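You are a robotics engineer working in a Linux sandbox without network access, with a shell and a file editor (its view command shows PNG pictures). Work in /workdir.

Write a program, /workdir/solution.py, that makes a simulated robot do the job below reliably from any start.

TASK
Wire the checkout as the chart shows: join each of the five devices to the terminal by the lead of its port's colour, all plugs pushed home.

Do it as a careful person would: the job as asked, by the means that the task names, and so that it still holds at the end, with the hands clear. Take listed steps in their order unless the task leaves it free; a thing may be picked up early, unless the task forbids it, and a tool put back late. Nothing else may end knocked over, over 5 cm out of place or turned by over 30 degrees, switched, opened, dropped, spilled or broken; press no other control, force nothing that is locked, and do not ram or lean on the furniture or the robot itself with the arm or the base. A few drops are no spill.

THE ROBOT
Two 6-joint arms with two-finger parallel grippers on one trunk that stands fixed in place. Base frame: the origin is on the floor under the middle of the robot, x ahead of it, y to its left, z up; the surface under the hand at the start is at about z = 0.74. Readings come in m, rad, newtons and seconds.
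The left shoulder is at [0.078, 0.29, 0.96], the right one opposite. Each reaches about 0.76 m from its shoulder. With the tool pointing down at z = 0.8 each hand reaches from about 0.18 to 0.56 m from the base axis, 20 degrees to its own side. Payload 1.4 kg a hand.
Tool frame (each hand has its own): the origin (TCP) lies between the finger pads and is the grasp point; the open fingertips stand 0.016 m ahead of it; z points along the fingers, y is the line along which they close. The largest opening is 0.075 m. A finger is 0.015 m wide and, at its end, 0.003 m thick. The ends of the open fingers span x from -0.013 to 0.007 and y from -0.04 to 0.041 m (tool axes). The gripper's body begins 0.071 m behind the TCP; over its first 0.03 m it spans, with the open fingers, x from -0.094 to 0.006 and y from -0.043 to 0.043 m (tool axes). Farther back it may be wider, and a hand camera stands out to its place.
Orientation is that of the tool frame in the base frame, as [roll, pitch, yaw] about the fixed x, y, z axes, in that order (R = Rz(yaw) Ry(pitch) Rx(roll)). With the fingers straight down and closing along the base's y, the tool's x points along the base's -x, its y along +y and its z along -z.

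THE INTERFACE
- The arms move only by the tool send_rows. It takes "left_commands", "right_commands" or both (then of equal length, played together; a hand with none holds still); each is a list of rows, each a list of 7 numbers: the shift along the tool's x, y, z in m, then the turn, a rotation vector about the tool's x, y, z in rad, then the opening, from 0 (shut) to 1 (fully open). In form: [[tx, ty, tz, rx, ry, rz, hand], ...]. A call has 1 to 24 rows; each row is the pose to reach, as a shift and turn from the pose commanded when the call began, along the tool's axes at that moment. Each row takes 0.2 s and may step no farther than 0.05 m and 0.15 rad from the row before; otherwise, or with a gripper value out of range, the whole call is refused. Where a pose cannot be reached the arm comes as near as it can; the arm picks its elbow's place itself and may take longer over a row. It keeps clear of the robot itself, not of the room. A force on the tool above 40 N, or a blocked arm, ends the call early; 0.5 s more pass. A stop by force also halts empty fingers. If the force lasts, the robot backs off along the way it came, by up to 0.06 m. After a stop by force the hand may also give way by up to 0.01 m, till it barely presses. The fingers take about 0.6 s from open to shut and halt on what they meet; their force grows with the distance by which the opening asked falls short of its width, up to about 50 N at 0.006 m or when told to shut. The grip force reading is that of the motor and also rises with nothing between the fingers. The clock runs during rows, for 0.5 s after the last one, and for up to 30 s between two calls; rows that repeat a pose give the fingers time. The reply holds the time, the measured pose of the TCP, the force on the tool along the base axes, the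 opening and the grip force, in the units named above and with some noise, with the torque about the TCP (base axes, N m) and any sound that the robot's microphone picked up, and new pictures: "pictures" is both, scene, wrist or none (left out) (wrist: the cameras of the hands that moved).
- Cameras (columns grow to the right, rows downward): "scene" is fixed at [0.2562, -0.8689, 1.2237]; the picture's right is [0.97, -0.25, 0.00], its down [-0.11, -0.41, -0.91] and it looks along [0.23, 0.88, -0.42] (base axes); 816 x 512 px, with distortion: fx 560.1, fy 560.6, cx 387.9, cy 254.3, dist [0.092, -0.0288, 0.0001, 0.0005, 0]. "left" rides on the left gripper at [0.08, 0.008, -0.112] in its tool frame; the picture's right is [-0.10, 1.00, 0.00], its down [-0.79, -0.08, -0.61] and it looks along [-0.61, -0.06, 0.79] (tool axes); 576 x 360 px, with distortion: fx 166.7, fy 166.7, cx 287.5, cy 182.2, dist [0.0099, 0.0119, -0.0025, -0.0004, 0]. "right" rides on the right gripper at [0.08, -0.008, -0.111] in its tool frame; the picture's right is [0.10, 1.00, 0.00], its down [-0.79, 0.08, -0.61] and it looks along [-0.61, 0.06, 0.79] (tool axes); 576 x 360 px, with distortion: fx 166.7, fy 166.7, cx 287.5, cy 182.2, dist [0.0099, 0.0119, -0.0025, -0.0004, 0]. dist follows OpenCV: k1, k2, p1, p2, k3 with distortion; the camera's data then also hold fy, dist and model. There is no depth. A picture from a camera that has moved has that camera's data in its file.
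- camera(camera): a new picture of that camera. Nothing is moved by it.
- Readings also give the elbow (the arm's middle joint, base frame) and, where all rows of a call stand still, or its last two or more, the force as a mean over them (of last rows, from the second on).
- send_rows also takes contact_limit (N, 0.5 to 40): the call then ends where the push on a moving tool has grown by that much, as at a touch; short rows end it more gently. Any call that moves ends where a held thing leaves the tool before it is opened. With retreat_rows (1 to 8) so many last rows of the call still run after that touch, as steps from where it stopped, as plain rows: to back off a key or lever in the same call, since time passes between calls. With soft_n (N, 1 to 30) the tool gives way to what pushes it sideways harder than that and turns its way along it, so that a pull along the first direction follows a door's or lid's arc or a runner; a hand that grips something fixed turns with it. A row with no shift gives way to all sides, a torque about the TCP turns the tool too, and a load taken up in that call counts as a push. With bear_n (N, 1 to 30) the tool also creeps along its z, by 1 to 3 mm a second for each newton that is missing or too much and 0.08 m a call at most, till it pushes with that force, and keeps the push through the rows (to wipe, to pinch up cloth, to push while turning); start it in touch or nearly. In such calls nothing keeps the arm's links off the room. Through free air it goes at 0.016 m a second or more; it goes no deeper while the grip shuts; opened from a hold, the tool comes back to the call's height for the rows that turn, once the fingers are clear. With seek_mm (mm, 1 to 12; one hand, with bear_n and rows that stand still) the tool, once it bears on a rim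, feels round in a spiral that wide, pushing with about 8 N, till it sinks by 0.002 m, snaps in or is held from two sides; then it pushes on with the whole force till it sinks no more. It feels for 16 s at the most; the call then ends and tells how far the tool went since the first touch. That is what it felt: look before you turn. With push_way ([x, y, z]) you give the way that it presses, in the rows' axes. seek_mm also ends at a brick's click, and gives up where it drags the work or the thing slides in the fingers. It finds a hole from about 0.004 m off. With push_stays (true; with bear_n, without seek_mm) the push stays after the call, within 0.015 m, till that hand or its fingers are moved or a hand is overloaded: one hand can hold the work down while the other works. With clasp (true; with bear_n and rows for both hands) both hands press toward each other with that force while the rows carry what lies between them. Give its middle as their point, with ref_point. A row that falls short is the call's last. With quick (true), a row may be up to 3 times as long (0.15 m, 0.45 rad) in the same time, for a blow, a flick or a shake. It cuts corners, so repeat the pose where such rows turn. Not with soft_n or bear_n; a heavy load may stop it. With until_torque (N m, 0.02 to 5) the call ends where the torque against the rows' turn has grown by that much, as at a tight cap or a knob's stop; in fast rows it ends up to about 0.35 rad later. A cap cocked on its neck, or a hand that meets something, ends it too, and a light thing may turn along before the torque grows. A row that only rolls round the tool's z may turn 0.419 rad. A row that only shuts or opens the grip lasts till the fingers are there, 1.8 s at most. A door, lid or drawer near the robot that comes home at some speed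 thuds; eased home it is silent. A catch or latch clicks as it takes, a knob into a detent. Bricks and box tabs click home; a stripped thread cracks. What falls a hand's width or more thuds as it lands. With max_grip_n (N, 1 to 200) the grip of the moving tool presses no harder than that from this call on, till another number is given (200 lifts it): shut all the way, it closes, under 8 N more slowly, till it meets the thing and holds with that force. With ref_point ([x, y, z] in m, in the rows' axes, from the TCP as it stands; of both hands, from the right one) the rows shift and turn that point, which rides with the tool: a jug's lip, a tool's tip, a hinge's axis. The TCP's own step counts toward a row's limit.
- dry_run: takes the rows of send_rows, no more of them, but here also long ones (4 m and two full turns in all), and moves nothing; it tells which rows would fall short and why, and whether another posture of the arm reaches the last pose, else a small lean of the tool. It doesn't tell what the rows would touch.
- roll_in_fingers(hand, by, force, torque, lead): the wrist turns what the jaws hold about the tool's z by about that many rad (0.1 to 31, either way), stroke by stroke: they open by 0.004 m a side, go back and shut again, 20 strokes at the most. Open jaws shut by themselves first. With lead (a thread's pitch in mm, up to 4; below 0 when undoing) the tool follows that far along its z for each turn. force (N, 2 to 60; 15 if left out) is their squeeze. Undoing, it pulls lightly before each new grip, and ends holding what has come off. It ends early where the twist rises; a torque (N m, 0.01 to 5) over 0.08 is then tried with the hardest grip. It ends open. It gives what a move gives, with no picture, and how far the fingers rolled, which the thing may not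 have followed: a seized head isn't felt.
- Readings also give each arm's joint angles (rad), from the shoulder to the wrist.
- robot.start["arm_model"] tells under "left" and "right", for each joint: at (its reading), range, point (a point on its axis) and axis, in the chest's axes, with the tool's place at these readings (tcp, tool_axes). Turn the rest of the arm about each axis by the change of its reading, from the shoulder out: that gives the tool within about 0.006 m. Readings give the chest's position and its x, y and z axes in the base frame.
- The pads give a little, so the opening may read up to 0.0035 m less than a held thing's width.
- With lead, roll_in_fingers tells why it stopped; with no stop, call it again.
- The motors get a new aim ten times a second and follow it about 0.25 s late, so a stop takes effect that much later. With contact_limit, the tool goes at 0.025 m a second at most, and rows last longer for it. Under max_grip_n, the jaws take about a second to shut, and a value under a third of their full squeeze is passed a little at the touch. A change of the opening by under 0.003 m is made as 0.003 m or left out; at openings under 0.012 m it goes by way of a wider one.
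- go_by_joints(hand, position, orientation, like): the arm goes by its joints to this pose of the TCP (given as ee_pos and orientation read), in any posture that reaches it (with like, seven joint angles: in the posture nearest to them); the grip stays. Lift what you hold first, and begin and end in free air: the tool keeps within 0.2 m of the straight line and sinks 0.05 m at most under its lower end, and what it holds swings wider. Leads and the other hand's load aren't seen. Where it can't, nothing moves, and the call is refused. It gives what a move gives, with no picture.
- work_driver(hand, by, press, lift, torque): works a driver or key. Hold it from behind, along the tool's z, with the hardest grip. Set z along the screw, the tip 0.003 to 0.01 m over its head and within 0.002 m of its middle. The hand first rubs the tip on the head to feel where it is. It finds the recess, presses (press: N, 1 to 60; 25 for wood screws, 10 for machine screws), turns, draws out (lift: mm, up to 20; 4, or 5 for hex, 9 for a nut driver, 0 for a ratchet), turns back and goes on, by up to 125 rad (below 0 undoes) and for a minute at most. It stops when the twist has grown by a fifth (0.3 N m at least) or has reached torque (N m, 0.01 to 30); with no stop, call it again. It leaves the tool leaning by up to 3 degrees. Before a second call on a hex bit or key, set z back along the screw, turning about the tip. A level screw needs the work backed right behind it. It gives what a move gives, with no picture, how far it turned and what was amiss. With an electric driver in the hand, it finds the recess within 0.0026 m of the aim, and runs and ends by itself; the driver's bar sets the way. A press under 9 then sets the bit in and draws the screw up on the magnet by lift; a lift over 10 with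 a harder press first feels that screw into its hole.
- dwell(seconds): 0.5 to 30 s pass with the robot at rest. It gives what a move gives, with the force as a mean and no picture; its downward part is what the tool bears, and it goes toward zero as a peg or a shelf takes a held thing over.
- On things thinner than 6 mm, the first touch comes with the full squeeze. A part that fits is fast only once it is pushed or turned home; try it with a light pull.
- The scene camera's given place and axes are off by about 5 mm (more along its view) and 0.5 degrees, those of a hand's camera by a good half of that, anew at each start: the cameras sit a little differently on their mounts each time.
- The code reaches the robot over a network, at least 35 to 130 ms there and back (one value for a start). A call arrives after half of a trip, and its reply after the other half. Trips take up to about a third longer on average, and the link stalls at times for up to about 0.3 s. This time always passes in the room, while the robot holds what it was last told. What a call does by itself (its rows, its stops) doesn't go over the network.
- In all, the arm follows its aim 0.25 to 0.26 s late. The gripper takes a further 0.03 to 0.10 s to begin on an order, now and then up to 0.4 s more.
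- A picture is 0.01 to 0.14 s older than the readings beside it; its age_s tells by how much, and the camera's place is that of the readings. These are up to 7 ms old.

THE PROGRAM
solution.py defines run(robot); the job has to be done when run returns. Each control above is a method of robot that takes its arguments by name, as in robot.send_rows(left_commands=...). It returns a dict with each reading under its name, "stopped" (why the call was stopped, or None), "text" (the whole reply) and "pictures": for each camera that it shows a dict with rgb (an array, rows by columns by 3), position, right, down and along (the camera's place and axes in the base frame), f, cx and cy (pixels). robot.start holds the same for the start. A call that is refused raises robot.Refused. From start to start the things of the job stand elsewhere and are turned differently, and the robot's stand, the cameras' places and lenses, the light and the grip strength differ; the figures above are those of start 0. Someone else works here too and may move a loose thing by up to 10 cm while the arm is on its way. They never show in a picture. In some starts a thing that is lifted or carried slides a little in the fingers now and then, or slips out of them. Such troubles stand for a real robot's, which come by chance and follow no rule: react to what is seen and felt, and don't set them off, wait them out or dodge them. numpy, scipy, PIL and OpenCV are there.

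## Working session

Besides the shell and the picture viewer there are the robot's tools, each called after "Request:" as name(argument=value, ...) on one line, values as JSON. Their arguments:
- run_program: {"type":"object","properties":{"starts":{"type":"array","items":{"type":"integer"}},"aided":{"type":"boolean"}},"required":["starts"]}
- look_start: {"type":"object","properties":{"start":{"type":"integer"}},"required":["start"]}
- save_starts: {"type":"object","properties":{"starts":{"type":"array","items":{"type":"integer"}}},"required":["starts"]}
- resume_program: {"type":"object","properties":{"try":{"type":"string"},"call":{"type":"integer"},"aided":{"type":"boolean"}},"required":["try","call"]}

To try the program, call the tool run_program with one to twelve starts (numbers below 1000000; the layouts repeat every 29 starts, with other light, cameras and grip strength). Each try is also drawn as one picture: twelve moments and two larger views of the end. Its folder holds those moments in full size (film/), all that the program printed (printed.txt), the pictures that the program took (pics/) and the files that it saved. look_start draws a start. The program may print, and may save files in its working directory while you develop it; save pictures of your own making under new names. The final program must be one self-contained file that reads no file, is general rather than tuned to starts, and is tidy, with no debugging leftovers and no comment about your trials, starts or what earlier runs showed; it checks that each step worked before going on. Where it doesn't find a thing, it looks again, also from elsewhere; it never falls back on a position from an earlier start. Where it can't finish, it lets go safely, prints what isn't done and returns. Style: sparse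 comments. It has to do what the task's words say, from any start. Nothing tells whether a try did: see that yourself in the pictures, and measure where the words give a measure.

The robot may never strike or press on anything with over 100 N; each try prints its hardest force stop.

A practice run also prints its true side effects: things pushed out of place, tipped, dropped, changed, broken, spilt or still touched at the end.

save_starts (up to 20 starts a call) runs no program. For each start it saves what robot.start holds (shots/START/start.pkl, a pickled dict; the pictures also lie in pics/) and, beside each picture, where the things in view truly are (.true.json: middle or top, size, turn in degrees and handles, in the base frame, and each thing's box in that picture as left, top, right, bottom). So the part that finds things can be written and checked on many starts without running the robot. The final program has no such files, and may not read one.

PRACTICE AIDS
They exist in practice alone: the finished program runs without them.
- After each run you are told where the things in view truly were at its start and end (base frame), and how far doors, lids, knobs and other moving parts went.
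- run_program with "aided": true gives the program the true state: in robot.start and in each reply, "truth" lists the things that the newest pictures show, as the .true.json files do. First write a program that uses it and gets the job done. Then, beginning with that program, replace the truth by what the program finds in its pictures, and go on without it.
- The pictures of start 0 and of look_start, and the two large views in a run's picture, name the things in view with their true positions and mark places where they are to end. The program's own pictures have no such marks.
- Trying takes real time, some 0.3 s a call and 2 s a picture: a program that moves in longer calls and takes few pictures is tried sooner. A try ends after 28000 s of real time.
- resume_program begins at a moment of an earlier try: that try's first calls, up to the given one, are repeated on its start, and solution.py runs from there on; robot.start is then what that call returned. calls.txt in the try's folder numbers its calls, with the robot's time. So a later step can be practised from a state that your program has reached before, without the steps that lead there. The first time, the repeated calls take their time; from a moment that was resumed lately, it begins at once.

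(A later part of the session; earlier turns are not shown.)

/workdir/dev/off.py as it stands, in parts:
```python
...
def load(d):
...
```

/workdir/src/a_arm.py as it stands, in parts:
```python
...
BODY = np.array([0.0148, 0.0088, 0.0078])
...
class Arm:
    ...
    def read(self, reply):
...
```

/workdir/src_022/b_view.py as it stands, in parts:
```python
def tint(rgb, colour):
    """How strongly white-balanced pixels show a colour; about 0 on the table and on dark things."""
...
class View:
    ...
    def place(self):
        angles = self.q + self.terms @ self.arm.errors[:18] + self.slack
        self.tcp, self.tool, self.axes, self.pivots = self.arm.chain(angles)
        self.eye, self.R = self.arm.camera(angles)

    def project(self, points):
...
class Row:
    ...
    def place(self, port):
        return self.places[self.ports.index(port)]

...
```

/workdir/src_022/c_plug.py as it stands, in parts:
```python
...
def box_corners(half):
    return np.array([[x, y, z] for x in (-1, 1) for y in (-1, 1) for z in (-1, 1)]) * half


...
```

```bash
cd /workdir; cat src/b_view.py
```

```text
def tint(rgb, colour):
    """How strongly white-balanced pixels show a colour; about 0 on the table and on dark things."""
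    r, g, b = rgb[..., 0], rgb[..., 1], rgb[..., 2]
    if colour == "red":
        return np.minimum(r - 1.1 * g, r - 2.4 * g + 1.3 * b)
    if colour == "green":
        return g - 1.12 * np.maximum(1.1 * r, b)
    if colour == "blue":
        return b - 1.1 * np.maximum(r, g)
    if colour == "yellow":
        return np.minimum(np.minimum(r, g) - 1.3 * b, 4 * (g - 0.63 * r))
    return np.minimum(3 * (r - 0.83 * g), 3 * np.minimum(g, b) - 2 * r)


def colour_of(patch):
    rgb = patch.mean((0, 1))
    strength = [tint(rgb, colour) / (rgb.max() + 10) for colour in COLOURS[:4]]
    return COLOURS[int(np.argmax(strength))] if max(strength) > 0.12 else "white"


def peak(score):
    """Row, column and value of a map's inner maximum, to a fraction of a cell."""
    i, j = np.unravel_index(score.argmax(), score.shape)
    if not (0 < i < score.shape[0] - 1 and 0 < j < score.shape[1] - 1):
        return 0, 0, 0
    di, dj = (0.5 * (a - c) / (a - 2 * b + c - 1e-12) for a, b, c in (score[i - 1:i + 2, j], score[i, j - 1:j + 2]))
    return i + di, j + dj, score[i, j]


class View:
    """A wrist picture, with the arm's state at that time and the landmarks measured in it."""

    def __init__(self, arm, picture):
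        self.arm, self.q, self.terms, self.opening = arm, arm.q, arm.terms, arm.opening
        self.focal = np.array([picture["f"], picture.get("fy", picture["f"])])
        self.centre = np.array([picture["cx"], picture["cy"]])
        self.dist = np.array(picture.get("dist", np.zeros(5)), float)
        self.rgb = np.asarray(picture["rgb"], np.float32)
        self.slack = np.zeros(6)
        self.marks = []
        self.place()

    def place(self):
        angles = self.q + self.terms @ self.arm.errors[:18] + self.slack
        self.tcp, self.tool, self.axes, self.pivots = self.arm.chain(angles)
        self.eye, self.R = self.arm.camera(angles)

    def project(self, points):
        x = (points - self.eye) @ self.R
        a, b = (np.clip(x[..., i] / np.maximum(x[..., 2], 1e-3), -4, 4) for i in (0, 1))
        k1, k2, p1, p2, k3 = self.dist
        r2 = a * a + b * b
        near = np.minimum(r2, 4.5)
        gain = 1 + near * (k1 + near * (k2 + near * k3))
        return self.centre + self.focal * np.stack([a * gain + 2 * p1 * a * b + p2 * (r2 + 2 * a * a),
                                                    b * gain + p1 * (r2 + 2 * b * b) + 2 * p2 * a * b], -1)

    def rays(self, pixels):
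        flat = ((np.reshape(pixels, (-1, 1, 2)) - self.centre) / self.focal).astype(float)
        flat = cv2.undistortPoints(flat, np.eye(3), self.dist)[:, 0]
        return np.c_[flat, np.ones(len(flat))] @ self.R.T

    def on_level(self, pixels, z):
        rays = self.rays(pixels)
        return self.eye + rays * ((z - self.eye[2]) / np.minimum(rays[:, 2:], -1e-3))

    def sees(self, points):
        """Whether points are in the picture and clear of the gripper."""
        pixels = self.project(points)
        inside = np.all((pixels > 2) & (pixels < np.array(self.rgb.shape[1::-1]) - 3), -1)
        across, below = np.moveaxis(pixels - self.project(self.tcp + 0.016 * self.tool[:, 2]), -1, 0)
        across = across + 0.1 * self.arm.side * below
        hidden = (below > -8) & (np.abs(across) < 8 + 600 * self.opening + np.minimum(0.75 * below, 75))
        return inside & ~hidden

    def sample(self, points, image=None):
        pixels = self.project(points).astype(np.float32)
        return cv2.remap(self.rgb if image is None else image, pixels[..., 0], pixels[..., 1],
                         cv2.INTER_LINEAR, borderMode=cv2.BORDER_REPLICATE)

    def upright(self, middle, along, width, height, cell=0.0005):
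        """Points of an upright patch, given its half sizes."""
        y, z = (np.arange(-round(half / cell), round(half / cell) + 1) * cell for half in (width, height))
        return middle + y[None, :, None] * along + z[:, None, None] * UP

    def grain(self, point, along):
        """The size of a pixel on an upright face at a point, sideways and upward."""
        here, *others = self.project(point + 0.001 * np.array([0 * UP, along, UP]))
        return 0.001 * np.linalg.norm(np.linalg.pinv((others - here).T), axis=1)

    def patches(self):
        """Coloured patches of a plate's size with a dull middle, as (colour, pixel, point at the ports' height)."""
        found = []
        for colour in COLOURS[:4]:
            strength = tint(self.rgb, colour)
            mask = ndimage.gaussian_filter(strength / (self.rgb.max(2) + 15), 0.7) > 0.11
            for outline in cv2.findContours(mask.astype(np.uint8), cv2.RETR_EXTERNAL, cv2.CHAIN_APPROX_NONE)[0]:
                m = cv2.moments(outline)
                if m["m00"] < 20 or m["m00"] < 0.82 * cv2.contourArea(cv2.convexHull(outline)):
                    continue
                pixel = np.array([m["m10"], m["m01"]]) / m["m00"]
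                point = self.on_level(pixel, PORT_Z)[0]
                area = 4 * np.prod(PLATE / self.grain(point, self.tool[:, 1]))
                x, y, w, h = cv2.boundingRect(outline)
                middle = cv2.getRectSubPix(strength, (1, 1), tuple(pixel))[0, 0]
                dull = middle < 0.8 * np.percentile(strength[y:y + h, x:x + w], 90)
                if dull and 0.25 < m["m00"] / area < 1.8 and np.linalg.norm(point - self.eye) < 0.7:
                    found.append((colour, pixel, point))
        return found

    def plate(self, middle, along, colour, reach):
        """Fit a blurred plate with its hole near a point. Gives its middle and the share of the patch explained."""
        points = self.upright(middle, along, 0.017 + reach, 0.014 + reach)
        patch = self.sample(points)
        if colour != "white":
            patch = patch - 0.8 * patch.mean(2, keepdims=True)
        y, z = np.meshgrid(np.arange(-34, 35) * 0.0005, np.arange(-28, 29) * 0.0005)
        blur = 1.27 * self.grain(middle, along)

        def box(half):
            return np.prod([special.erf((x + h) / s) - special.erf((x - h) / s)
                            for x, h, s in zip((y, z), half, blur)], 0) / 4

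        basis, mix = np.linalg.qr(np.stack([np.ones_like(y), box(PLATE), box(HOLE[colour])], -1).reshape(-1, 3))
        basis = basis.T.reshape(3, *y.shape).astype(np.float32)
        parts = np.array([[cv2.matchTemplate(channel, shape, cv2.TM_CCORR) for channel in cv2.split(patch)]
                          for shape in basis])
        total = cv2.matchTemplate((patch ** 2).sum(2), np.ones(y.shape, np.float32), cv2.TM_CCORR)
        i, j, score = peak((parts[1:] ** 2).sum((0, 1)) / (total - (parts[0] ** 2).sum(0) + 1e4))
        _, plate, hole = np.linalg.solve(mix, parts[:, :, int(i + 0.5), int(j + 0.5)])
        if plate @ hole > 0 or colour == "white" and plate.sum() < 0:
            score = 0
        return middle + (j * 0.0005 - reach) * along + (i * 0.0005 - reach) * UP, score

    def label(self, middle, along, reach=0.0):
        return self.sample(self.upright(middle, along, 0.016 + reach, 0.008 + reach)).mean(2)


class Port:
    def __init__(self, colour):
        self.colour = colour
        self.label, self.label_grain = None, np.inf
        self.seen, self.filled = 0, False


class Row:
    """The ports. Their line and places are fitted together with the errors of both arms."""

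    def __init__(self, arms):
        self.arms, self.ports, self.views = arms, [], []
        self.yaw, self.distance, self.places = 0.0, 0.5, np.zeros(0)

    @property
    def inward(self):
        return heading(self.yaw)

    @property
    def along(self):
        return heading(self.yaw + np.pi / 2)

    def point(self, place, depth, z):
        return place * self.along + (self.distance - depth) * self.inward + z * UP

    def spot(self, point):
        """A point's place along the row and its depth in front of the ports."""
        return np.stack([point @ self.along, self.distance - point @ self.inward], -1)

    def place(self, port):
        return self.places[self.ports.index(port)]

    def middle(self, port):
        return self.point(self.place(port), 0, PORT_Z)

    def of_colour(self, colour):
        return sorted((port for port in self.ports if port.colour == colour), key=self.place)

    def free(self, colour):
        return [port for port in self.of_colour(colour) if not port.filled]

    def seat(self, port):
        """The plug as it sits in a port when it is home."""
        return Plug(port.colour, self.middle(port) - BODY[0] * self.inward, turn(self.yaw * UP))

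    def on_plate(self, view, pixels, colour):
        """Whether pixels look at a plate of that colour, or nearly."""
        rays = view.rays(pixels)
        hits = view.eye + rays * self.spot(view.eye)[1] / np.maximum(rays @ self.inward, 1e-3)[:, None]
        aside = np.min([np.abs(hits @ self.along - self.place(port)) for port in self.of_colour(colour)], 0)
        return (aside < PLATE[0] + 0.002) & (np.abs(hits[:, 2] - PORT_Z) < PLATE[1] + 0.003)

    def begin(self, view):
        """Start the row from the longest line of coloured patches in a view."""
        patches = view.patches()
        points = np.array([patch[2] for patch in patches])
        lines = [np.abs((points - a) @ np.cross(b - a, UP)) < 0.005 * np.linalg.norm(b - a)
                 for a in points for b in points if np.linalg.norm(b - a) > 0.06]
        best = np.flatnonzero(max(lines, key=np.sum, default=[]))
        if len(best) < 4:
            return False
        normal = np.linalg.svd(points[best, :2] - points[best, :2].mean(0))[2][1]
        self.yaw = np.arctan2(*(normal * np.sign(normal @ (points[best[0]] - view.eye)[:2]))[::-1])
        self.distance = np.mean(points[best] @ self.inward)
        self.ports, self.places = [Port(patches[i][0]) for i in best], points[best] @ self.along
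        self.views, view.marks = [view], [(port, 0.0, patches[i][1], 1.0) for port, i in zip(self.ports, best)]
        return True

    def discover(self, view):
        """Add the plates on the row's line that are not known yet."""
        for place in view.eye @ self.along + np.arange(-0.3, 0.3, 0.01):
            point = self.point(place, 0, PORT_Z)
            patch = view.upright(0 * UP, self.along, 0.008, 0.008, 0.004)
            if (np.any(np.abs(self.places - place) < 0.026) or not view.sees(point + 1.8 * patch).all()
                    or view.grain(point, self.along).max() > 0.0028):
                continue
            colour = colour_of(view.sample(point + patch))
            middle, score = view.plate(point, self.along, colour, 0.007)
            if (score > GOOD_PLATE[colour == "white"] and abs(middle[2] - PORT_Z) < 0.004
                    and colour == colour_of(view.sample(middle + patch))):
                self.ports.append(Port(colour))
                self.places = np.r_[self.places, middle @ self.along]
                view.marks.append((self.ports[-1], 0.0, view.project(middle), 0.5))

    def prune(self):
        """Keep the two best attested ports of each colour. Tells whether all ten are there."""
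        keep = [port for colour in COLOURS for port in sorted(self.of_colour(colour), key=lambda p: -p.seen)[:2]
                if port.seen > 1]
        self.places, self.ports = np.array([self.place(port) for port in keep]), keep
        for view in self.views:
            view.marks = [mark for mark in view.marks if mark[0] in keep and mark[3] < 1]
        return len(keep) == 2 * len(COLOURS)

    def match_roughly(self, view):
        """Pair patches with ports by the shift in the picture on which most of them agree."""
        pairs = [(port, pixel, pixel - view.project(self.middle(port)))
                 for colour, pixel, _ in view.patches() for port in self.of_colour(colour)]
        pairs = [pair for pair in pairs if np.linalg.norm(pair[2]) < 50]
        groups = [[other for other in pairs if np.linalg.norm(other[2] - pair[2])
                   < 3 + 0.2 * np.linalg.norm(other[1] - pair[1])] for pair in pairs]
        best = max(groups, key=lambda g: len({p[0] for p in g}) - 0.02 * np.linalg.norm(g[0][2]), default=[])
        view.marks = [(port, 0.0, pixel, 1.0) for port, pixel, _ in best] if len(best) >= 3 else []

    def measure(self, view, reach):
        """Measure the free plates and the labels above all plates."""
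        marks = []
        corners = np.array([y * self.along + z * UP for y in (-0.016, 0.016) for z in (-0.009, 0.009)])
        for port in self.ports:
            middle = self.middle(port)
            grain = view.grain(middle, self.along).max()
            if grain > 0.0036:
                continue
            above, clear = middle + LABEL * UP, view.sees(middle + LABEL * UP + corners).all()
            if port.label is not None and clear and grain < 0.0028:
                z, y, score = peak(cv2.matchTemplate(view.label(above, self.along, reach), port.label,
                                                     cv2.TM_CCOEFF_NORMED))
                if score > 0.72:
                    found = above + (y * 0.0005 - reach) * self.along + (z * 0.0005 - reach) * UP
                    marks.append((port, LABEL, view.project(found), 0.3))
            if not port.filled and view.sees(middle + corners).all():
                found, score = view.plate(middle, self.along, port.colour, reach)
                if score > GOOD_PLATE[port.colour == "white"]:
                    port.seen += 1
                    marks.append((port, 0.0, view.project(found), 0.25 if score > 0.9 else 0.4))
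                    if clear and grain < 0.9 * port.label_grain and np.linalg.norm(found - middle) < 0.001:
                        port.label, port.label_grain = view.label(found + LABEL * UP, self.along), grain
        view.marks = marks + [old for old in view.marks if old[3] >= 1 and all(old[0] is not new[0] for new in marks)]

    def register(self, view, rough=False):
        """Take a view into the fit. Tells whether it showed enough landmarks."""
        self.views.append(view)
        if rough:
            self.match_roughly(view)
            self.adjust(8)
        for reach in (0.007, 0.003):
            self.measure(view, reach)
            if len(view.marks) < 3 and reach > 0.005:
                self.measure(view, 2 * reach)
            self.adjust(3 if rough else 1)
        view.arm.slack = view.slack
        counter = self.point(view.eye @ self.along + np.linspace(-0.25, 0.25, 40)[:, None, None],
                             np.linspace(0.01, 0.2, 20)[:, None], TABLE)
        if view.sees(counter).sum() > 100:
            colour = np.median(view.sample(counter)[view.sees(counter)], 0)
            view.rgb *= (COUNTER_RGB / colour).astype(np.float32)
        return len({mark[0] for mark in view.marks}) >= 3

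    def adjust(self, rounds=2):
        """Robust Gauss-Newton steps; each view has some slack of its own in the joints."""
        for _ in range(rounds):
            values = np.r_[self.arms[0].errors, self.arms[1].errors, self.yaw, self.distance, self.places]
            prior = np.r_[ARM_SPREAD, ARM_SPREAD, np.ones(len(values) - 48)] ** -2
            H = np.diag(prior)
            g = prior * np.r_[np.tile(ARM_MEAN, 2) - values[:48], np.zeros(len(values) - 48)]
            slacks = []
            for view in self.views:
                if not view.marks:
                    continue
                J, S, miss = self.linearise(view, len(values))
                own = SLACK ** -2
                inverse = np.linalg.inv(S.T @ S + np.diag(own))
                free, coupled = inverse @ (S.T @ miss - own * view.slack), inverse @ S.T @ J
                H += J.T @ (J - S @ coupled)
                g += J.T @ (miss - S @ free)
                slacks.append((view, free, coupled))
            step = np.linalg.solve(H, g)
            values += step
            self.arms[0].errors, self.arms[1].errors = values[:24], values[24:48]
            self.yaw, self.distance, self.places = values[48], values[49], values[50:]
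            for view, free, coupled in slacks:
                view.slack = view.slack + free - coupled @ step
            for view in self.views:
                view.place()

    def linearise(self, view, size):
        """A view's weighted misses and their slopes by the shared values and by its slack."""
        ports, height, pixels, spread = map(np.array, zip(*view.marks))
        index = np.array([self.ports.index(port) for port in ports])
        points = self.point(self.places[index, None], 0, PORT_Z + height[:, None])
        at = view.project(points)
        slope = (view.project(points[:, None] + 1e-5 * np.eye(3)) - at[:, None]).transpose(0, 2, 1) / 1e-5
        weight = 1 / np.hypot(spread, 0.4 * np.linalg.norm(pixels - at, axis=1))
        moves = np.zeros((len(index), size, 3))
        joints = -np.cross(view.axes, points[:, None] - view.pivots)
        first = 24 * self.arms.index(view.arm)
        moves[:, first:first + 18] = view.terms.T @ joints
        moves[:, first + 18:first + 21] = -np.cross(view.R.T, (points - view.eye)[:, None])
        moves[:, first + 21:first + 24] = -view.R.T
        moves[:, 48], moves[:, 49] = np.cross(UP, points), self.inward
        moves[np.arange(len(index)), 50 + index] = self.along
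        slope = slope * weight[:, None, None]
        return ((slope @ moves.transpose(0, 2, 1)).reshape(-1, size),
                (slope @ joints.transpose(0, 2, 1)).reshape(-1, 6), ((pixels - at) * weight[:, None]).ravel())
```

```bash
cd /workdir; cat src/c_plug.py; ls dev runs | head -80; cat dev/ev.sh dev/ed.py dev/c1.py dev/t6.py dev/off.py
```

```text
class Plug:
    """A plug's body: its middle, and axes that point to the tip, to its left and up."""

    def __init__(self, colour, middle, axes, score=0.0):
        self.colour, self.middle, self.axes, self.score = colour, middle, axes, score

    @property
    def yaw(self):
        return np.arctan2(self.axes[1, 0], self.axes[0, 0])

    @property
    def tip(self):
        return self.middle + self.axes[:, 0] * (BODY[0] + PIN[self.colour])


def box_corners(half):
    return np.array([[x, y, z] for x in (-1, 1) for y in (-1, 1) for z in (-1, 1)]) * half


def plug_shape(yaw, lean):
    """A lying plug as it shows on a millimetre map of the counter, for a line of sight with that lean."""
    shape = np.zeros((71, 71), np.uint8)
    boot = np.vstack([box_corners([0, half, half]) - [x, 0, 0] for x, half in ((0.015, 0.0042), (0.025, 0.0028))])
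    for part in (box_corners(BODY), boot, box_corners([0.005, 0.0018, 0.0018]) - [0.029, 0, 0]):
        part = part @ turn(yaw * UP).T
        flat = (part[:, :2] + part[:, 2:] * lean) * 1000 + 35
        cv2.fillConvexPoly(shape, cv2.convexHull(np.int32(flat * 16)), 255, cv2.LINE_AA, 4)
    return cv2.GaussianBlur(shape.astype(np.float32), (0, 0), 1.2)


def colour_mask(view, colour):
    """From 0 to 1: how surely each pixel belongs to a lead of that colour."""
    rgb = cv2.GaussianBlur(view.rgb, (0, 0), 0.6)
    return np.clip(tint(rgb, colour) / (rgb.max(2) + 25) / FULL_TINT[colour], 0, 1).astype(np.float32)


def find_plugs(view, row, colour):
    """The plugs of a colour that lie on the counter in a view, best first."""
    x, y = np.meshgrid(*(np.arange(-340, 341) * 0.001 + centre for centre in view.eye[:2]))
    ground = np.dstack([x, y, np.full(x.shape, LEVEL)])
    chart = view.sample(ground, colour_mask(view, colour))
    room = ndimage.gaussian_filter(ndimage.distance_transform_edt(chart > 0.5), 2)
    seated = [row.seat(port).middle for port in row.of_colour(colour) if port.filled]
    plugs = []
    for i, j in np.argwhere((room == ndimage.maximum_filter(room, 21)) & (room > 5) & (room < 18)):
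        point = ground[i, j]
        lean = (point - view.eye)[:2] / (view.eye[2] - LEVEL)
        if min(i, j, 680 - i, 680 - j) < 48 or np.linalg.norm(lean) > 1.6 or not view.sees(point):
            continue
        if row.spot(point)[1] < 0.004 or any(
                np.linalg.norm(view.on_level(view.project(at), LEVEL)[0] - point) < 0.012 for at in seated):
            continue
        window = chart[i - 47:i + 48, j - 47:j + 48]
        score, (dj, di), yaw = max(
            (*cv2.minMaxLoc(cv2.matchTemplate(window, plug_shape(yaw, lean), cv2.TM_CCOEFF_NORMED))[1::2], yaw)
            for yaw in np.arange(-np.pi, np.pi, np.pi / 18))
        plug = Plug(colour, ground[i + di - 12, j + dj - 12], turn(yaw * UP), score)
        if score > 0.6:
            plug = fit_plug(view, row, plug, LYING)
            if plug.score > 0.55 and view.sees(plug.middle + box_corners(BODY) @ plug.axes.T).all():
                plug.score *= score
                plugs.append(plug)
    plugs.sort(key=lambda plug: -plug.score)
    return [plug for i, plug in enumerate(plugs)
            if all(np.linalg.norm(plug.middle - other.middle) > 0.015 for other in plugs[:i])]


def outline_misses(view, row, plug, strength, reach):
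    """Points of the body's outline, their outward directions in the picture, and where the edge is found."""
    corners = plug.middle + box_corners(BODY - ROUNDING) @ plug.axes.T
    pixels = view.project(corners)
    hull = cv2.convexHull(pixels.astype(np.float32), returnPoints=False)[:, 0]
    points, normals = [], []
    for a, b in zip(hull, np.roll(hull, -1)):
        edge = pixels[b] - pixels[a]
        count = int(np.linalg.norm(edge) / 1.5)
        for share in (np.arange(count) + 0.5) / max(count, 1):
            points.append(corners[a] + share * (corners[b] - corners[a]))
            normals.append(np.array([edge[1], -edge[0]]) / np.linalg.norm(edge))
    points, normals = np.array(points), np.array(normals)
    slope = (view.project(points[:, None] + 1e-5 * np.eye(3)) - view.project(points)[:, None]) / 1e-5
    slope = np.einsum("nij,nj->ni", slope, normals)
    steps = np.arange(-reach - 1.5, reach + 1.6, 0.25)
    offsets = ROUNDING * np.linalg.norm(slope, axis=1)[:, None] + steps
    at = (view.project(points)[:, None] + offsets[..., None] * normals[:, None]).astype(np.float32)
    fall = -ndimage.gaussian_filter1d(cv2.remap(strength, at[..., 0], at[..., 1], cv2.INTER_CUBIC), 2.5, order=1)
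    top = fall[:, 6:-6].argmax(1) + 6
    before, height, after = (fall[np.arange(len(top)), top + k] for k in (-1, 0, 1))
    miss = steps[top] + 0.125 * (before - after) / np.minimum(before - 2 * height + after, -1e-6)
    clear = ~row.on_plate(view, at[:, len(steps) // 2], plug.colour)
    sharp = np.clip(height / max(np.percentile(height, 70), 1e-3), 0, 1) * (height >= np.maximum(before, after))
    return points[clear], slope[clear], miss[clear], (sharp * (sharp > 0.3))[clear]


def fit_plug(view, row, plug, spread):
    """Fit the body's outline. Spread says how far it may shift and turn in its own axes; the score is the share met."""
    strength = cv2.GaussianBlur(tint(view.rgb, plug.colour), (0, 0), 0.6)
    fitted, change = plug, np.zeros(6)
    for reach in (4, 3, 2, 1.5, 1.5):
        points, slope, miss, sharp = outline_misses(view, row, fitted, strength, reach)
        J = np.c_[slope @ plug.axes, np.cross(points - fitted.middle, slope) @ plug.axes]
        step = np.zeros(6)
        for _ in range(3):
            weight = (sharp / 0.5) ** 2 / (1 + ((miss - J @ step) / (0.3 * reach)) ** 2)
            step = np.linalg.solve((J.T * weight) @ J + np.diag(spread ** -2), J.T @ (weight * miss) - change / spread ** 2)
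        change += step
        fitted = Plug(plug.colour, plug.middle + plug.axes @ change[:3], plug.axes @ turn(change[3:]),
                      np.sum((sharp > 0) & (np.abs(miss - J @ step) < 0.8)) / max(len(miss), 20))
    return fitted


def best_fit(view, row, plug, spread, shifts):
    return max((fit_plug(view, row, Plug(plug.colour, plug.middle + plug.axes @ shift, plug.axes), spread)
                for shift in shifts), key=lambda fitted: fitted.score)


class Counter:
    """What was last seen in front of the row: the loose plugs, and a map of the leads and the free room."""

    def __init__(self, row):
        self.row = row
        self.plugs = {colour: [] for colour in COLOURS}
        places = np.arange(row.places.min() - 0.25, row.places.max() + 0.25, CELL)
        self.spots = np.dstack(np.meshgrid(places, np.arange(0, 0.33, CELL)))
        self.owner = np.full(self.spots.shape[:2], "", object)

    def missing(self, colour):
        return len(self.row.free(colour)) - len(self.plugs[colour])

    def update(self, view):
        reach = 1.3 * (view.eye[2] - TABLE)
        points = self.row.point(self.spots[..., :1], self.spots[..., 1:], TABLE + 0.003)
        seen = view.sees(points) & (np.linalg.norm((points - view.eye)[..., :2], axis=-1) < reach)
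        rgb = view.sample(points, cv2.GaussianBlur(view.rgb, (0, 0), 1.0)) / COUNTER_RGB
        bare = (rgb.mean(-1) > 0.45) & (rgb[..., 1] > 0.87 * rgb.max(-1)) & (rgb.min(-1) > 0.85 * rgb.max(-1))
        self.owner[seen] = np.where(bare, "free", "other")[seen]
        for colour in COLOURS:
            self.owner[seen & (view.sample(points, colour_mask(view, colour)) > 0.4)] = colour
            found = find_plugs(view, self.row, colour)
            old = [plug for plug in self.plugs[colour]
                   if all(np.linalg.norm(plug.middle - new.middle) > 0.02 for new in found)
                   and (np.linalg.norm((plug.middle - view.eye)[:2]) > 0.75 * reach
                        or not view.sees(plug.middle + 1.5 * box_corners(BODY)).all())]
            self.plugs[colour] = (found + old)[:len(self.row.free(colour))]

    def room(self, colour):
        """For each cell, how far it is from anything but bare counter and the lead of that colour."""
        own = ndimage.binary_dilation(self.owner == colour, iterations=2)
        return CELL * ndimage.distance_transform_edt(own | (self.owner == "free"))

    def cover(self, colour, spots):
        """Below 1 where the lead of that colour will lie once it is wired."""
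        first, last = map(self.row.place, self.row.of_colour(colour))
        size = [(last - first) / 2 + 0.045, 0.18 - 0.2 * (last - first)]
        return np.linalg.norm((spots - [(first + last) / 2, 0]) / size, 3, axis=-1)


dev:
ba0.py
ba1.py
base.py
c1.py
c2.py
c3.py
c4.py
c5.py
e1.py
e2.py
ed.py
ev.sh
f1.py
h1.py
h2.py
i1.py
i2.py
i3.py
i4.py
j1.py
l1.py
lay.py
m.py
mk.sh
off.py
p1.py
plot.py
reach.py
s1.py
sheet.py
t1.py
t2.py
t3.py
t4.py
t5.py
t6.py
u1.py
u2.py
u3.py
u4.py
u5.py
v1.py
v2.py
vis0.py
w1.py
w2.py
w3.py
w4.py
x1.py
x2.py
x3.py

runs:
002_start1
004_start0
005_start0
005_start4
006_start0
007_start0
008_start0
008_start5
009_start0
010_start0
011_start0
012_start0
013_start0
014_start0
015_start0
016_start25
017_start0
018_start0
019_start0
020_start0
020_start4
021_start0
021_start1
021_start4
022_start1
022_start10
#!/bin/bash
# events of a run: ev.sh run [from] [to]
f=runs/$1/notes.txt; [ -f $f ] || f=runs/$1/printed.txt
grep -E "====|  end|TROUBLE|slid|pop|STOPPED" $f | grep -v "^ " | awk -v a=${2:-0} -v b=${3:-99999} '$1>=a && $1<=b' | sed -E 's/array//; s/stopped in row//; s/the commanded pos.*//; s/ t [0-9.]+$//; s/ +/ /g; s/\.[0-9]?([] ,])/\1/g; s/\[ /[/g; s/==== //' | cut -c1-110
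def sub(f,a,b):
    s=open(f).read(); assert s.count(a)==1,(f,a,s.count(a)); open(f,'w').write(s.replace(a,b))
def cut(f,a,b,new):
    s=open(f).read(); i=s.index(a); j=s.index(b,i) if b else len(s); open(f,'w').write(s[:i]+new+s[j:])
A='src/a_arm.py'; B='src/b_view.py'; C='src/c_plug.py'; D='src/d_job.py'; E='src/e_plan.py'; Z='src/z_dev.py'
# calls: c1.py run from to
exec(open('dev/off.py').read())
row=load('runs/'+sys.argv[1])
for r in row.log[1:]:
    if int(sys.argv[2])<=r['call']<=int(sys.argv[3]) and 'args' in r:
        s='left' if 'left_commands' in r['args'] else 'right'
        rows=r['args'][s+'_commands']
        print(r['call'],s[0],len(rows),np.round(rows[-1],3),'|',np.round(r[s+'_ee_pos'],3),np.round(r[s+'_joint angles'],2),np.round(r[s+'_force']),r[s+'_opening'],(r['stopped'] or '')[:50])
# plug truth through calls: t6.py run colour from to
import pickle,sys,numpy as np
D=pickle.load(open('runs/'+sys.argv[1]+'/log.pkl','rb'))
for r in D['log'][1:]:
    if int(sys.argv[3])<=r['call']<=int(sys.argv[4]) and 'args' in r:
        s='left' if 'left_commands' in r['args'] else 'right'
        print(r['call'],s[0],np.round(r[s+'_ee_pos'],3),r[s+'_opening'],[(t['centre'],t['yaw']+90,t['tilt']) for t in r.get('truth',[]) if t['name']==sys.argv[2]+' plug'])
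import sys,pickle,time,glob
for f in ('a_arm','b_view','c_plug','d_job','e_plan'): exec(open(f'src/{f}.py').read())
np.set_printoptions(precision=4,suppress=True,linewidth=170)
class Rb:
    def __init__(s,st): s.start=st
def resid(row):
    o={0.0:[],LABEL:[]}
    for v in row.views:
        for i,h,px,sp in v.marks: o[h].append(px-v.project(row.middle(i)+h*UP))
    return {k:(len(x),np.median(np.abs(x),0)*1.48,np.std(x,0)) for k,x in o.items() if x}
def replay(d):
    L=pickle.load(open(d+'/log.pkl','rb')); rb=Rb(L[0])
    A=[Arm(rb,'left'),Arm(rb,'right')]; row=Row(A); n={'left':0,'right':0}
    for r in L[2:]:
        for a in A: a.read(r)
        for a in A:
            if a.name in r.get('pictures',{}):
                v=View(a,r['pictures'][a.name]); v.reply=r
                if not row.ports: row.begin(v); continue
                n[a.name]+=1
                if row.register(v,n[a.name]<5) and n[a.name]<12: row.discover(v)
    print(row.prune(),resid(row)); row.adjust(); row.truth=L[0].get('truth')
    return row

def load(d):
    D=pickle.load(open(d+'/log.pkl','rb')); rb=Rb(D['log'][0]); A=[Arm(rb,'left'),Arm(rb,'right')]
    for a,x in zip(A,D['arms']): a.__dict__.update(x)
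    row=Row(A); row.yaw,row.distance,row.places=D['row']
    for x in D['ports']: p=Port(''); p.__dict__.update(x); row.ports.append(p)
    for x in D['views']:
        v=View.__new__(View); v.__dict__.update(x); v.arm=A[x['side']=='right']; v.rgb=v.rgb.astype(np.float32)/(0.7 if v.rgb.dtype==np.uint8 else 1); v.marks=[(row.ports[m[0]],*m[1:]) for m in x['marks']]; row.views.append(v)
    row.log=D['log']; row.by={getattr(v,'call',0):v for v in row.views}
    return row
def top(v,row,s0=-0.5,s1=0.45,d1=0.33,z=TABLE+0.008,cell=0.001):
    s,d=np.meshgrid(np.arange(s1,s0,-cell),np.arange(-0.04,d1,cell))
    P=row.point(s[...,None],d[...,None],z); im=v.sample(P)*np.where(v.sees(P),1,0.4)[...,None]
    return np.clip(im[...,::-1]*1.2,0,255).astype(np.uint8).copy(), (lambda p:(int((s1-row.spot(p)[0])/cell),int((row.spot(p)[1]+0.04)/cell)))
```

View /workdir/start0/pics/000_scene.png

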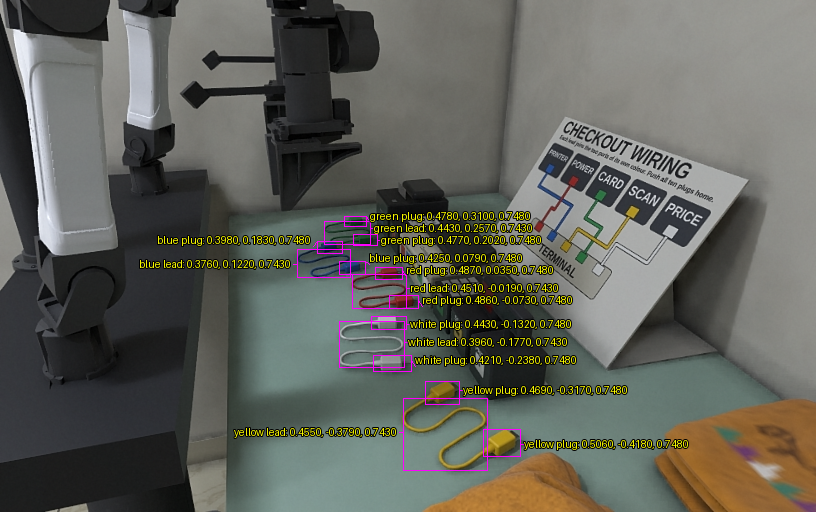

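```bash
cd /workdir; ls runs | tail -14; ls runs/024_start7; ls shots | head -40; cat dev/lay.py; cat dev/v1.py; dev/ev.sh 024_start11 | head -70
```

```text
022_start6
022_start8
022_start9
023_start0
024_start10
024_start11
024_start12
024_start13
024_start14
024_start24
024_start6
024_start7
024_start8
024_start9
calls.txt
film
film.png
log.pkl
notes.txt
pics
printed.txt
solution.py
0
1
10
11
12
13
14
15
16
17
18
19
2
20
21
22
23
24
25
26
27
28
3
4
5
6
7
8
9
import json,glob,pickle,numpy as np
def layout(k):
    T={}
    for f in glob.glob(f'shots/{k}/pics/*.true.json'):
        for t in json.load(open(f))['things']: T[(t['name'],tuple(t['centre']))]=t
    return list(T.values())
def frame(k):
    c=[t for t in layout(k) if t['name']=='wiring chart'][0]; c0=[t for t in layout(0) if t['name']=='wiring chart'][0]
    a=np.radians(c['yaw']-c0['yaw']); R=np.array([[np.cos(a),-np.sin(a)],[np.sin(a),np.cos(a)]])
    return a,(lambda p:R.T@(np.array(p[:2])-c['centre'][:2])+c0['centre'][:2]),(lambda p:R@(np.array(p[:2])-c0['centre'][:2])+c['centre'][:2])
if __name__=='__main__':
  for k in range(29):
    a,f,g=frame(k); st=pickle.load(open(f'shots/{k}/start.pkl','rb'))
    P=sorted([(round(f(t['centre'])[1]*1000),round((0.524-f(t['centre'])[0])*1000),round(t['yaw']+90-np.degrees(a)),t['name'][0]) for t in layout(k) if 'plug' in t['name']],reverse=True)
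    print(k,'yaw %d'%np.degrees(a),'base',np.round(f([0,0]),2),'stow',np.round(f([.33,.36]),2),'L0',np.round(f(st['left_ee_pos']),2),len(P),P[:2],P[-2:])
exec(open('dev/off.py').read())
row=load(sys.argv[1]); ims=[]
for p in row.ports: p.filled=False
for c in map(int,sys.argv[2:]):
    v=row.by[c]; im,f=top(v,row); t=time.time()
    for col in COLOURS:
        for p in find_plugs(v,row,col):
            cv2.arrowedLine(im,f(p.middle),f(p.tip),(255,0,255),1); cv2.putText(im,'%.2f'%p.score,f(p.middle-0.02*row.along),0,0.4,(255,255,255))
    print(time.time()-t); cv2.putText(im,str(c),(5,15),0,0.5,(0,255,255)); ims.append(im)
if len(ims)%2: ims.append(ims[0]*0)
cv2.imwrite('tmp/a.png',np.vstack([np.hstack(ims[i:i+2]) for i in range(0,len(ims),2)]))
42 shift red [18 77] 3 left 0 0 -> (([23, 160 ]), 0)
71 shift yellow [-179 55] -9 right 0 0 -> (([-216, 144 ]), 0)
102 wire white [-139 92] 0 right 0 0 -> -205.6
137 end [14 2 0] [0 -0 0] [511 -205 774] -90 90
142 wire white [-93 91 ] 44 right 0 0 -> 28.3
181 end [14 -0 0] [0 0 0 ] [511 28 774] -90 90
184 shift green [355 34] -12 left 0 0 -> (([407, 96 ]), 0)
214 wire blue [285 73] 6 left 0 0 -> 344.8
247 end [13 0 0] [0 -0 -0] [511 345 774] -90 90
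252 wire blue [220 67] -26 left 0 0 -> 136.0
286 end [14 -0 -0] [-0 0 -0] [511 136 774] -90 90
289 wire red [110 119] -30 left 0 0 -> 243.4
328 end [12 1 -1] [-0 0 -0 ] [509 243 774] -90 90
333 wire red [141 153] -88 left 0 0 -> 171.7
365 end [5 -0 1] [-0 1 -0] [499 172 777] -90 89
382 end [10 -0 -0] [-0 2 0] [509 172 775] -90 88
385 wire yellow [-213 142] 8 right 0 0 -> 99.1
427 end [11 0 0] [0 0 -0] [509 100 774] -90 90
433 wire yellow [-31 135] -72 left 0.72 0 -> -126.2
448 slid moved [-8 0 -0] [0 14 1] tip [-9 1 -6] score 0.91 from tcp [7 -0 -8] pitch -14.3
462 TROUBLE the yellow plug is askew in the fingers
470 wire yellow [-42 111] -58 right 0 0 -> -126.1
509 end [10 0 -0] [0 0 0] [509 -125 774] -90 89
512 wire green [402 92 ] -17 left 0 0 -> -45.5
551 end [10 0 0] [-0 0 0 ] [509 -45 774] -90 90
556 wire green [86 136] 70 right 0 0 -> 63.1
594 end [11 0 -0] [0 0 -0] [509 64 774] -90 89
611 wire white [27 21] 0 left 0 0 -> 27.7
629 end [1 -0 0] [-0 0 -0] [511 28 774] -90 90
631 ['heard: pop']
656 wire white [-75 106 ] -26 right 0 0 -> 27.6
660 wire white [-70 102] -49 left 0 0 -> 27.6
665 TROUBLE the white plug is not where it was seen
676 wire white [-75 105] -26 right 0 0 -> 27.5
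680 TROUBLE the white plug is not where it was seen
692 wire white [-75 105] -27 right 0 0 -> 27.5
696 wire white [-71 102] -49 left 0 0 -> 27.5
701 TROUBLE the white plug is not where it was seen
714 wire white [-71 105] -41 left 0 0 -> 27.4
717 TROUBLE the white plug is not where it was seen
728 wire white [-76 105] -29 right 0 0 -> 27.4
747 slid moved [4 0 -0] [-0 6 0] tip [4 0 -4] score 0.83 from tcp [17 1 -11] pitch -6.4
766 end [12 -0 0] [0 1 0] [503 28 778] -90 81
782 end [11 -0 0] [-0 3 0] [503 28 779] -90 79
800 end [12 -0 1] [-0 1 0] [503 28 778] -90 80
817 end [11 -0 0] [-0 3 0 ] [502 28 779] -90 78
833 TROUBLE the white plug did not go in
847 wire white [-206 14] 0 right 0 0 -> -206.6
861 ['heard: pop']
887 wire white [-11 84] -60 left 0 0 -> 27.4
905 slid moved [-2 0 2] [1 -5 -1] tip [-3 0 5] score 0.69 from tcp [3 1 -11] pitch 5.7
925 end [2 0 -2] [0 1 -0] [497 28 771] -90 83
941 end [0 2 -1] [0 4 -0] [498 29 772] -90 80
958 end [0 1 -0] [0 1 -0] [497 29 772] -90 83
974 end [-0 0 -4] [0 4 -0] [497 29 768] -90 80
989 TROUBLE the white plug did not go in
1000 wire white [-125 89] 5 right 0 0 -> -206.6
1040 end [9 0 2] [0 0 -0] [507 -205 775] -91 86
1057 end [0 -0 -3] [-0 3 0] [497 -206 771] -90 83
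1075 end [8 0 2] [-0 1 -0] [505 -205 776] -90 85
1093 end [1 -0 -4] [0 4 0] [498 -206 770] -90 82
1109 TROUBLE the white plug did not go in
1121 wire white [-161 107] 23 right 0 0 -> -206.6
1156 end [7 0 1] [-0 1 0 ] [505 -205 777] -90 84
1173 STOPPED 10 (right hand): the arm was blocked; 
1174 end [5 0 2 ] [0 3 -0] [503 -205 778] -90 82
1192 end [7 -0 1] [-0 0 0] [505 -205 776] -89 84
1209 end [-6 -2 -7] [-0 6 -0] [491 -209 769] -90 79
1221 TROUBLE the white plug did not go in
1233 wire white [-157 105] 26 right 0 0 -> -206.6
```

```bash
cd /workdir; awk '$1>=594 && $1<=660' runs/024_start11/notes.txt | cut -c1-170; grep -h seat runs/02[1-4]_*/notes.txt runs/02[1-3]*/printed.txt | awk '{print $3,$4,$5,$6,$7,$8,$9,$10}' | grep white | head -40
```

```text
594   end [11.3  0.5 -0.1] [ 0.3  0.5 -0.1] [509.  64. 774.] -90.0 89
599 look right 7 [0.1 0.2 0.2 0.1 0.6 0.1]
599 seat white -206.5 [ 0.1  0.7 -0. ] 0.85
599 seat yellow -126.0 [-0.2  0.5 -0. ] 0.63
601 look right 8 [ 0.6 -0.1  0.2  0.8 -1.2 -0.6]
601 seat green -45.7 [0.  0.2 0.1] 0.8
605 look left 7 [ 0.1 -0.7 -0.1  1.9  0.5  0.2]
605 seat white 27.6 [-7.1 -0.6  0. ] 0.71
605 seat green 63.3 [ 0.5 -0.1  0. ] 0.81
605 seat yellow 99.2 [-0.1  0.  -0.2] 0.79
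607 look left 7 [-0.7 -0.6  0.1  1.4  0.9  2.7]
607 seat blue 135.3 [ 0.4 -0.3 -0.1] 0.77
607 seat red 171.0 [ 0.7 -0.   0. ] 0.8
609 look left 5 [-0.2 -0.4 -0.5 -0.   0.   1.1]
609 seat red 242.2 [ 0.1 -0.4 -0.1] 0.5
611 look left 4 [-0.5 -0.4 -1.  -0.8 -1.8  1.6]
611 seat blue 343.8 [ 0.5 -0.5 -0.1] 0.54
611 ==== wire white [27.  21.9] 0 left 0.6 0 -> 27.7 t 778.6
614 look left 7 [-0.2  0.6  0.1 -0.7 -0.2 -0.6]
614 low [0.5021 0.0395 0.774 ] 1.1 0.46
625 look left 6 [ 0.4  0.1  0.5  0.3 -2.7 -0.3]
625 shut [-1.9 -0.1 -2.4] 0.0169 lift 0.003
625 hold moved [-6.5  0.6 -0. ] [-0. -0.  0.] tip [-6.5  0.6  0. ] score 0.29 from tcp [  4.4   0.5 -10.8] pitch 0.0
626   lean [2.2 0.2 0.8] [-0.1  0.1 -0.2] 6 [511.  28. 774.] -91.0 90
627   lean [2.3 0.3 1. ] [ 0.   0.3 -0. ] 12 [511.  28. 774.] -91.0 90
628   lean [2.6 0.4 1. ] [ 0.   0.3 -0. ] 22 [511.  28. 774.] -90.0 90
629   end [ 1.9 -0.   0.5] [-0.   0.5 -0.2] [511.  28. 774.] -90.0 90
631    ['heard: pop']
648 look left 4 [-0.3 -0.3 -1.1 -1.4 -1.4  2.4]
648 plugs r: b: g: y: w:
650 look left 3 [-0.4 -0.3 -1.1 -1.2 -0.3  2.5]
650 plugs r: b: g: y: w:
652 look left 0 [0. 0. 0. 0. 0. 0.]
652 plugs r: b: g: y: w:
654 look left 1 [-0.1 -0.2 -0.4 -0.3  0.8 -0.2]
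654 plugs r: b: g: y: w:
656 look left 3 [-0.3  0.5  0.7  0.1 -0.5  0.6]
656 plugs r: b: g: y: w:(-76 106 -26)
656 ==== wire white [-75.6 106. ] -26 right 0.6 0 -> 27.6 t 842.0
660 look right 5 [-0.2  0.2  0.  -0.2  0.2  1. ]
660 ==== wire white [-70.8 102.9] -49 left 0.6 0 -> 27.6 t 849.6
white -208.4 [-0.4 0.3 -0. ] 0.83 
white 25.6 [-0.3 -0.4 -0. ] 0.86 
white -206.5 [ 0.1 0.7 -0. ] 0.85
white 27.6 [-7.1 -0.6 0. ] 0.71 
white -304.1 [0.1 0.2 0. ] 0.79 
white -71.4 [-0.2 0.1 -0. ] 0.86 
white -305.1 [-6.7 0.2 0.1] 0.36  
white -72.4 [-0.3 -0.1 0. ] 0.43 
white -305.1 [-10.3 -0.5 0.1] 0.48  
white -72.3 [-0.4 -0.4 0. ] 0.54 
white -305.1 [-10. 1.1 -0. ] 0.42 
white -72.4 [-1.1 -0.7 0. ] 0.57 
white -305.2 [ 0.8 -0.2 0. ] 0.78
white -72.4 [-0.5 0. 0. ] 0.52 
white -305.2 [-0.4 0.5 0.1] 0.75  
white -72.4 [ 0.1 -0.6 -0.1] 0.85 
white -301.7 [ 0.3 0.1 -0.1] 0.86 
white -68.6 [-0.2 -0.7 -0.1] 0.85  
white -301.3 [ 0.3 0.1 -0. ] 0.78
white -68.4 [-0.2 -0.1 -0. ] 0.86 
white -306.4 [-2. 1. 0.1] 0.62  
white -72.5 [-0.9 -0.2 0. ] 0.77 
white -305.8 [-0.3 0.7 -0. ] 0.81 
white -72.0 [-0.5 -0.8 -0.1] 0.81  
white -306.1 [0.2 0.1 0. ] 0.81 
white -72.3 [-0.6 -0.7 -0.1] 0.85  
white -305.0 [-0.1 0.8 0. ] 0.83 
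white -71.5 [-0.5 -0.2 -0.1] 0.84  
white -304.6 [-0.1 0.9 0.1] 0.83  
white -71.3 [-0.5 -0.2 -0.1] 0.81  
white -256.4 [-0. 0.7 0. ] 0.85 
white -23.3 [-0.8 -0.4 -0.1] 0.86  
white -306.9 [-0.5 0.7 0. ] 0.83 
white -73.4 [-0.3 0.2 -0. ] 0.86 
white -305.3 [-0.2 0.3 0.1] 0.78  
white -72.2 [-0.8 -0.1 0. ] 0.86 
white -304.8 [-0.3 0.4 0.1] 0.78  
white -71.9 [-1.1 0.1 0.1] 0.83  
white -70.4 [-7.3 -1.4 -0.1] 0.5  
white -303.4 [ 1.7 -0.3 0. ] 0.5
```

```bash
cd /workdir; dev/ev.sh 024_start13 | head -70
```

```text
51 shift red [27 92] 13 left 0 0 -> (([21, 144 ]), 0)
81 wire blue [188 66] -9 left 0 0 -> 242.1
117 end [11 -0 0] [0 0 -0] [511 245 774] -90 90
122 wire blue [131 76] -35 left 0 0 -> 34.3
156 end [13 -0 0] [-0 0 0] [511 35 774] -89 90
163 shift red [-76 75] 20 right 0 0 -> (([5, 80 ]), 0)
190 shift yellow [-339 65] 35 right 0 0 -> (([-362, 96 ]), 0)
229 wire white [-141 55] -23 right 0 0 -> -73.4
262 end [15 0 0] [0 0 -0 ] [511 -72 774] -90 89
267 wire white [-217 86] -42 right 0 0 -> -305.2
284 slid moved [-5 0 2] [-0 1 0] tip [-5 0 1] score 0.80 from tcp [3 0 -8] pitch -2.1
304 end [15 -0 0] [-0 -0 -0 ] [511 -305 774] -90 90
307 wire red [107 116] 25 left 0 0 -> 141.6
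342 end [8 -0 0] [-0 0 0] [509 142 774] -89 90
347 wire red [27 76] -31 left 0 0 -> 70.7
363 slid moved [6 -0 -2] [0 -0 0] tip [6 -0 -2] score 0.44 from tcp [16 1 -16] pitch -0.8
385 end [9 -0 0] [-0 0 -0] [509 72 774] -90 90
393 wire yellow [-359 93] 21 right 0 0 -> -1.6
435 end [11 0 -2] [0 1 0] [508 0 772] -90 95
440 wire yellow [-131 137] -72 right 0 0 -> -225.7
472 end [12 0 -0] [0 0 0] [509 -225 774] -90 90
475 wire green [173 170] -8 right 0 0 -> -145.6
496 slid moved [-1 -0 -0] [-0 -5 0] tip [-1 -0 1] score 0.92 from tcp [7 -0 -9] pitch 6.1
507 TROUBLE the green plug is askew in the fingers
519 wire green [-62 160] 25 right 0 0 -> -145.5
535 slid moved [2 -0 -0] [0 -2 0] tip [2 -0 0] score 0.70 from tcp [11 -0 -13 ] pitch 3.1
554 end [10 -0 -0] [0 0 0 ] [509 -145 774] -90 89
559 wire green [-256 76] -34 right 0 0 -> -36.6
585 TROUBLE the right arm fell short
587 wire green [-251 135] -79 right 0 0 -> -36.5
622 end [11 0 -0] [0 0 0 ] [509 -36 774] -90 91
637 wire white [-304 21] 0 right 0 0 -> -305.0
645 TROUBLE the white plug is not where it was seen
659 TROUBLE no white plug was found within reach
663 wire white [-305 25] -1 right 0 0 -> -305.0
678 end [4 -1 1] [0 -0 -0] [511 -306 775] -89 88
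681 ['heard: pop']
708 TROUBLE no white plug was found within reach
727 wire white [-72 14] 0 right 0 0 -> -72.4
739 ['heard: pop']
754 TROUBLE the right arm fell short
769 wire white [-258 99] -38 right 0 0 -> -305.2
784 slid moved [-12 0 0] [-1 17 -1] tip [-14 -0 -7] score 0.66 from tcp [-1 -0 -11] pitch -16.7
799 TROUBLE the white plug is askew in the fingers
814 wire white [-90 125] 24 right 0 0 -> -72.5
830 slid moved [4 -0 -0] [-0 1 0] tip [4 0 -1] score 0.71 from tcp [12 -0 -11] pitch -2.7
848 end [13 -0 0 ] [0 -0 -0] [511 -72 774] -90 90
853 wire white [-271 109] -39 right 0 0 -> -305.2
868 slid moved [-5 -0 2] [-0 3 -0] tip [-5 -0 0] score 0.71 from tcp [4 0 -7] pitch -3.2
886 end [16 -0 -0] [-0 0 0 ] [511 -305 774] -90 91
903 wire green [-139 17] -2 right 0 0 -> -145.2
920 end [10 -2 -0] [-0 0 0] [509 -146 774] -90 91
```

```bash
cd /workdir; grep -n "seat white" runs/024_start13/notes.txt | head -4; cat > dev/k1.py <<'E'
# crops round seated plugs: k1.py run call place_mm ...
exec(open('dev/off.py').read())
ims=[]
a=sys.argv[1:]
for i in range(0,len(a),3):
    row=load('runs/'+a[i]); v=row.by[int(a[i+1])]; port=min(row.ports,key=lambda p:abs(row.place(p)*1000-float(a[i+2])))
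    seat=row.seat(port); c=v.project(seat.middle); K=6; w=50
    im=np.clip(v.rgb[...,::-1],0,255).astype(np.uint8)
    M=np.array([[K,0,K*(w-c[0])],[0,K,K*(w-c[1])]])
    o=cv2.warpAffine(im,M,(2*w*K,2*w*K),flags=cv2.INTER_CUBIC)
    t=cv2.warpAffine(np.clip(tint(v.rgb,port.colour)*2+100,0,255).astype(np.uint8),M,(2*w*K,2*w*K),flags=cv2.INTER_CUBIC)
    for p in v.project(seat.middle+box_corners(BODY)@seat.axes.T): cv2.circle(o,tuple(np.int32(M@np.r_[p,1])),2,(0,0,255),-1)
    ims.append(np.vstack([o,cv2.cvtColor(t,cv2.COLOR_GRAY2BGR)])[::1])
im=np.hstack(ims); cv2.imwrite('tmp/a.png',cv2.resize(im,None,fx=0.66,fy=0.66,interpolation=cv2.INTER_AREA))
E
python3 dev/k1.py 024_start11 605 27 024_start11 599 -206 024_start13 $(grep "seat white" runs/024_start13/notes.txt | head -2 | awk '$4<-200{print $1}') -305
```

```text
396:627 seat white -305.1 [-6.7  0.2  0.1] 0.36
400:629 seat white -72.4 [-0.3 -0.1  0. ] 0.43
429:661 seat white -305.1 [-10.3  -0.5   0.1] 0.48
431:663 seat white -72.3 [-0.4 -0.4  0. ] 0.54
```

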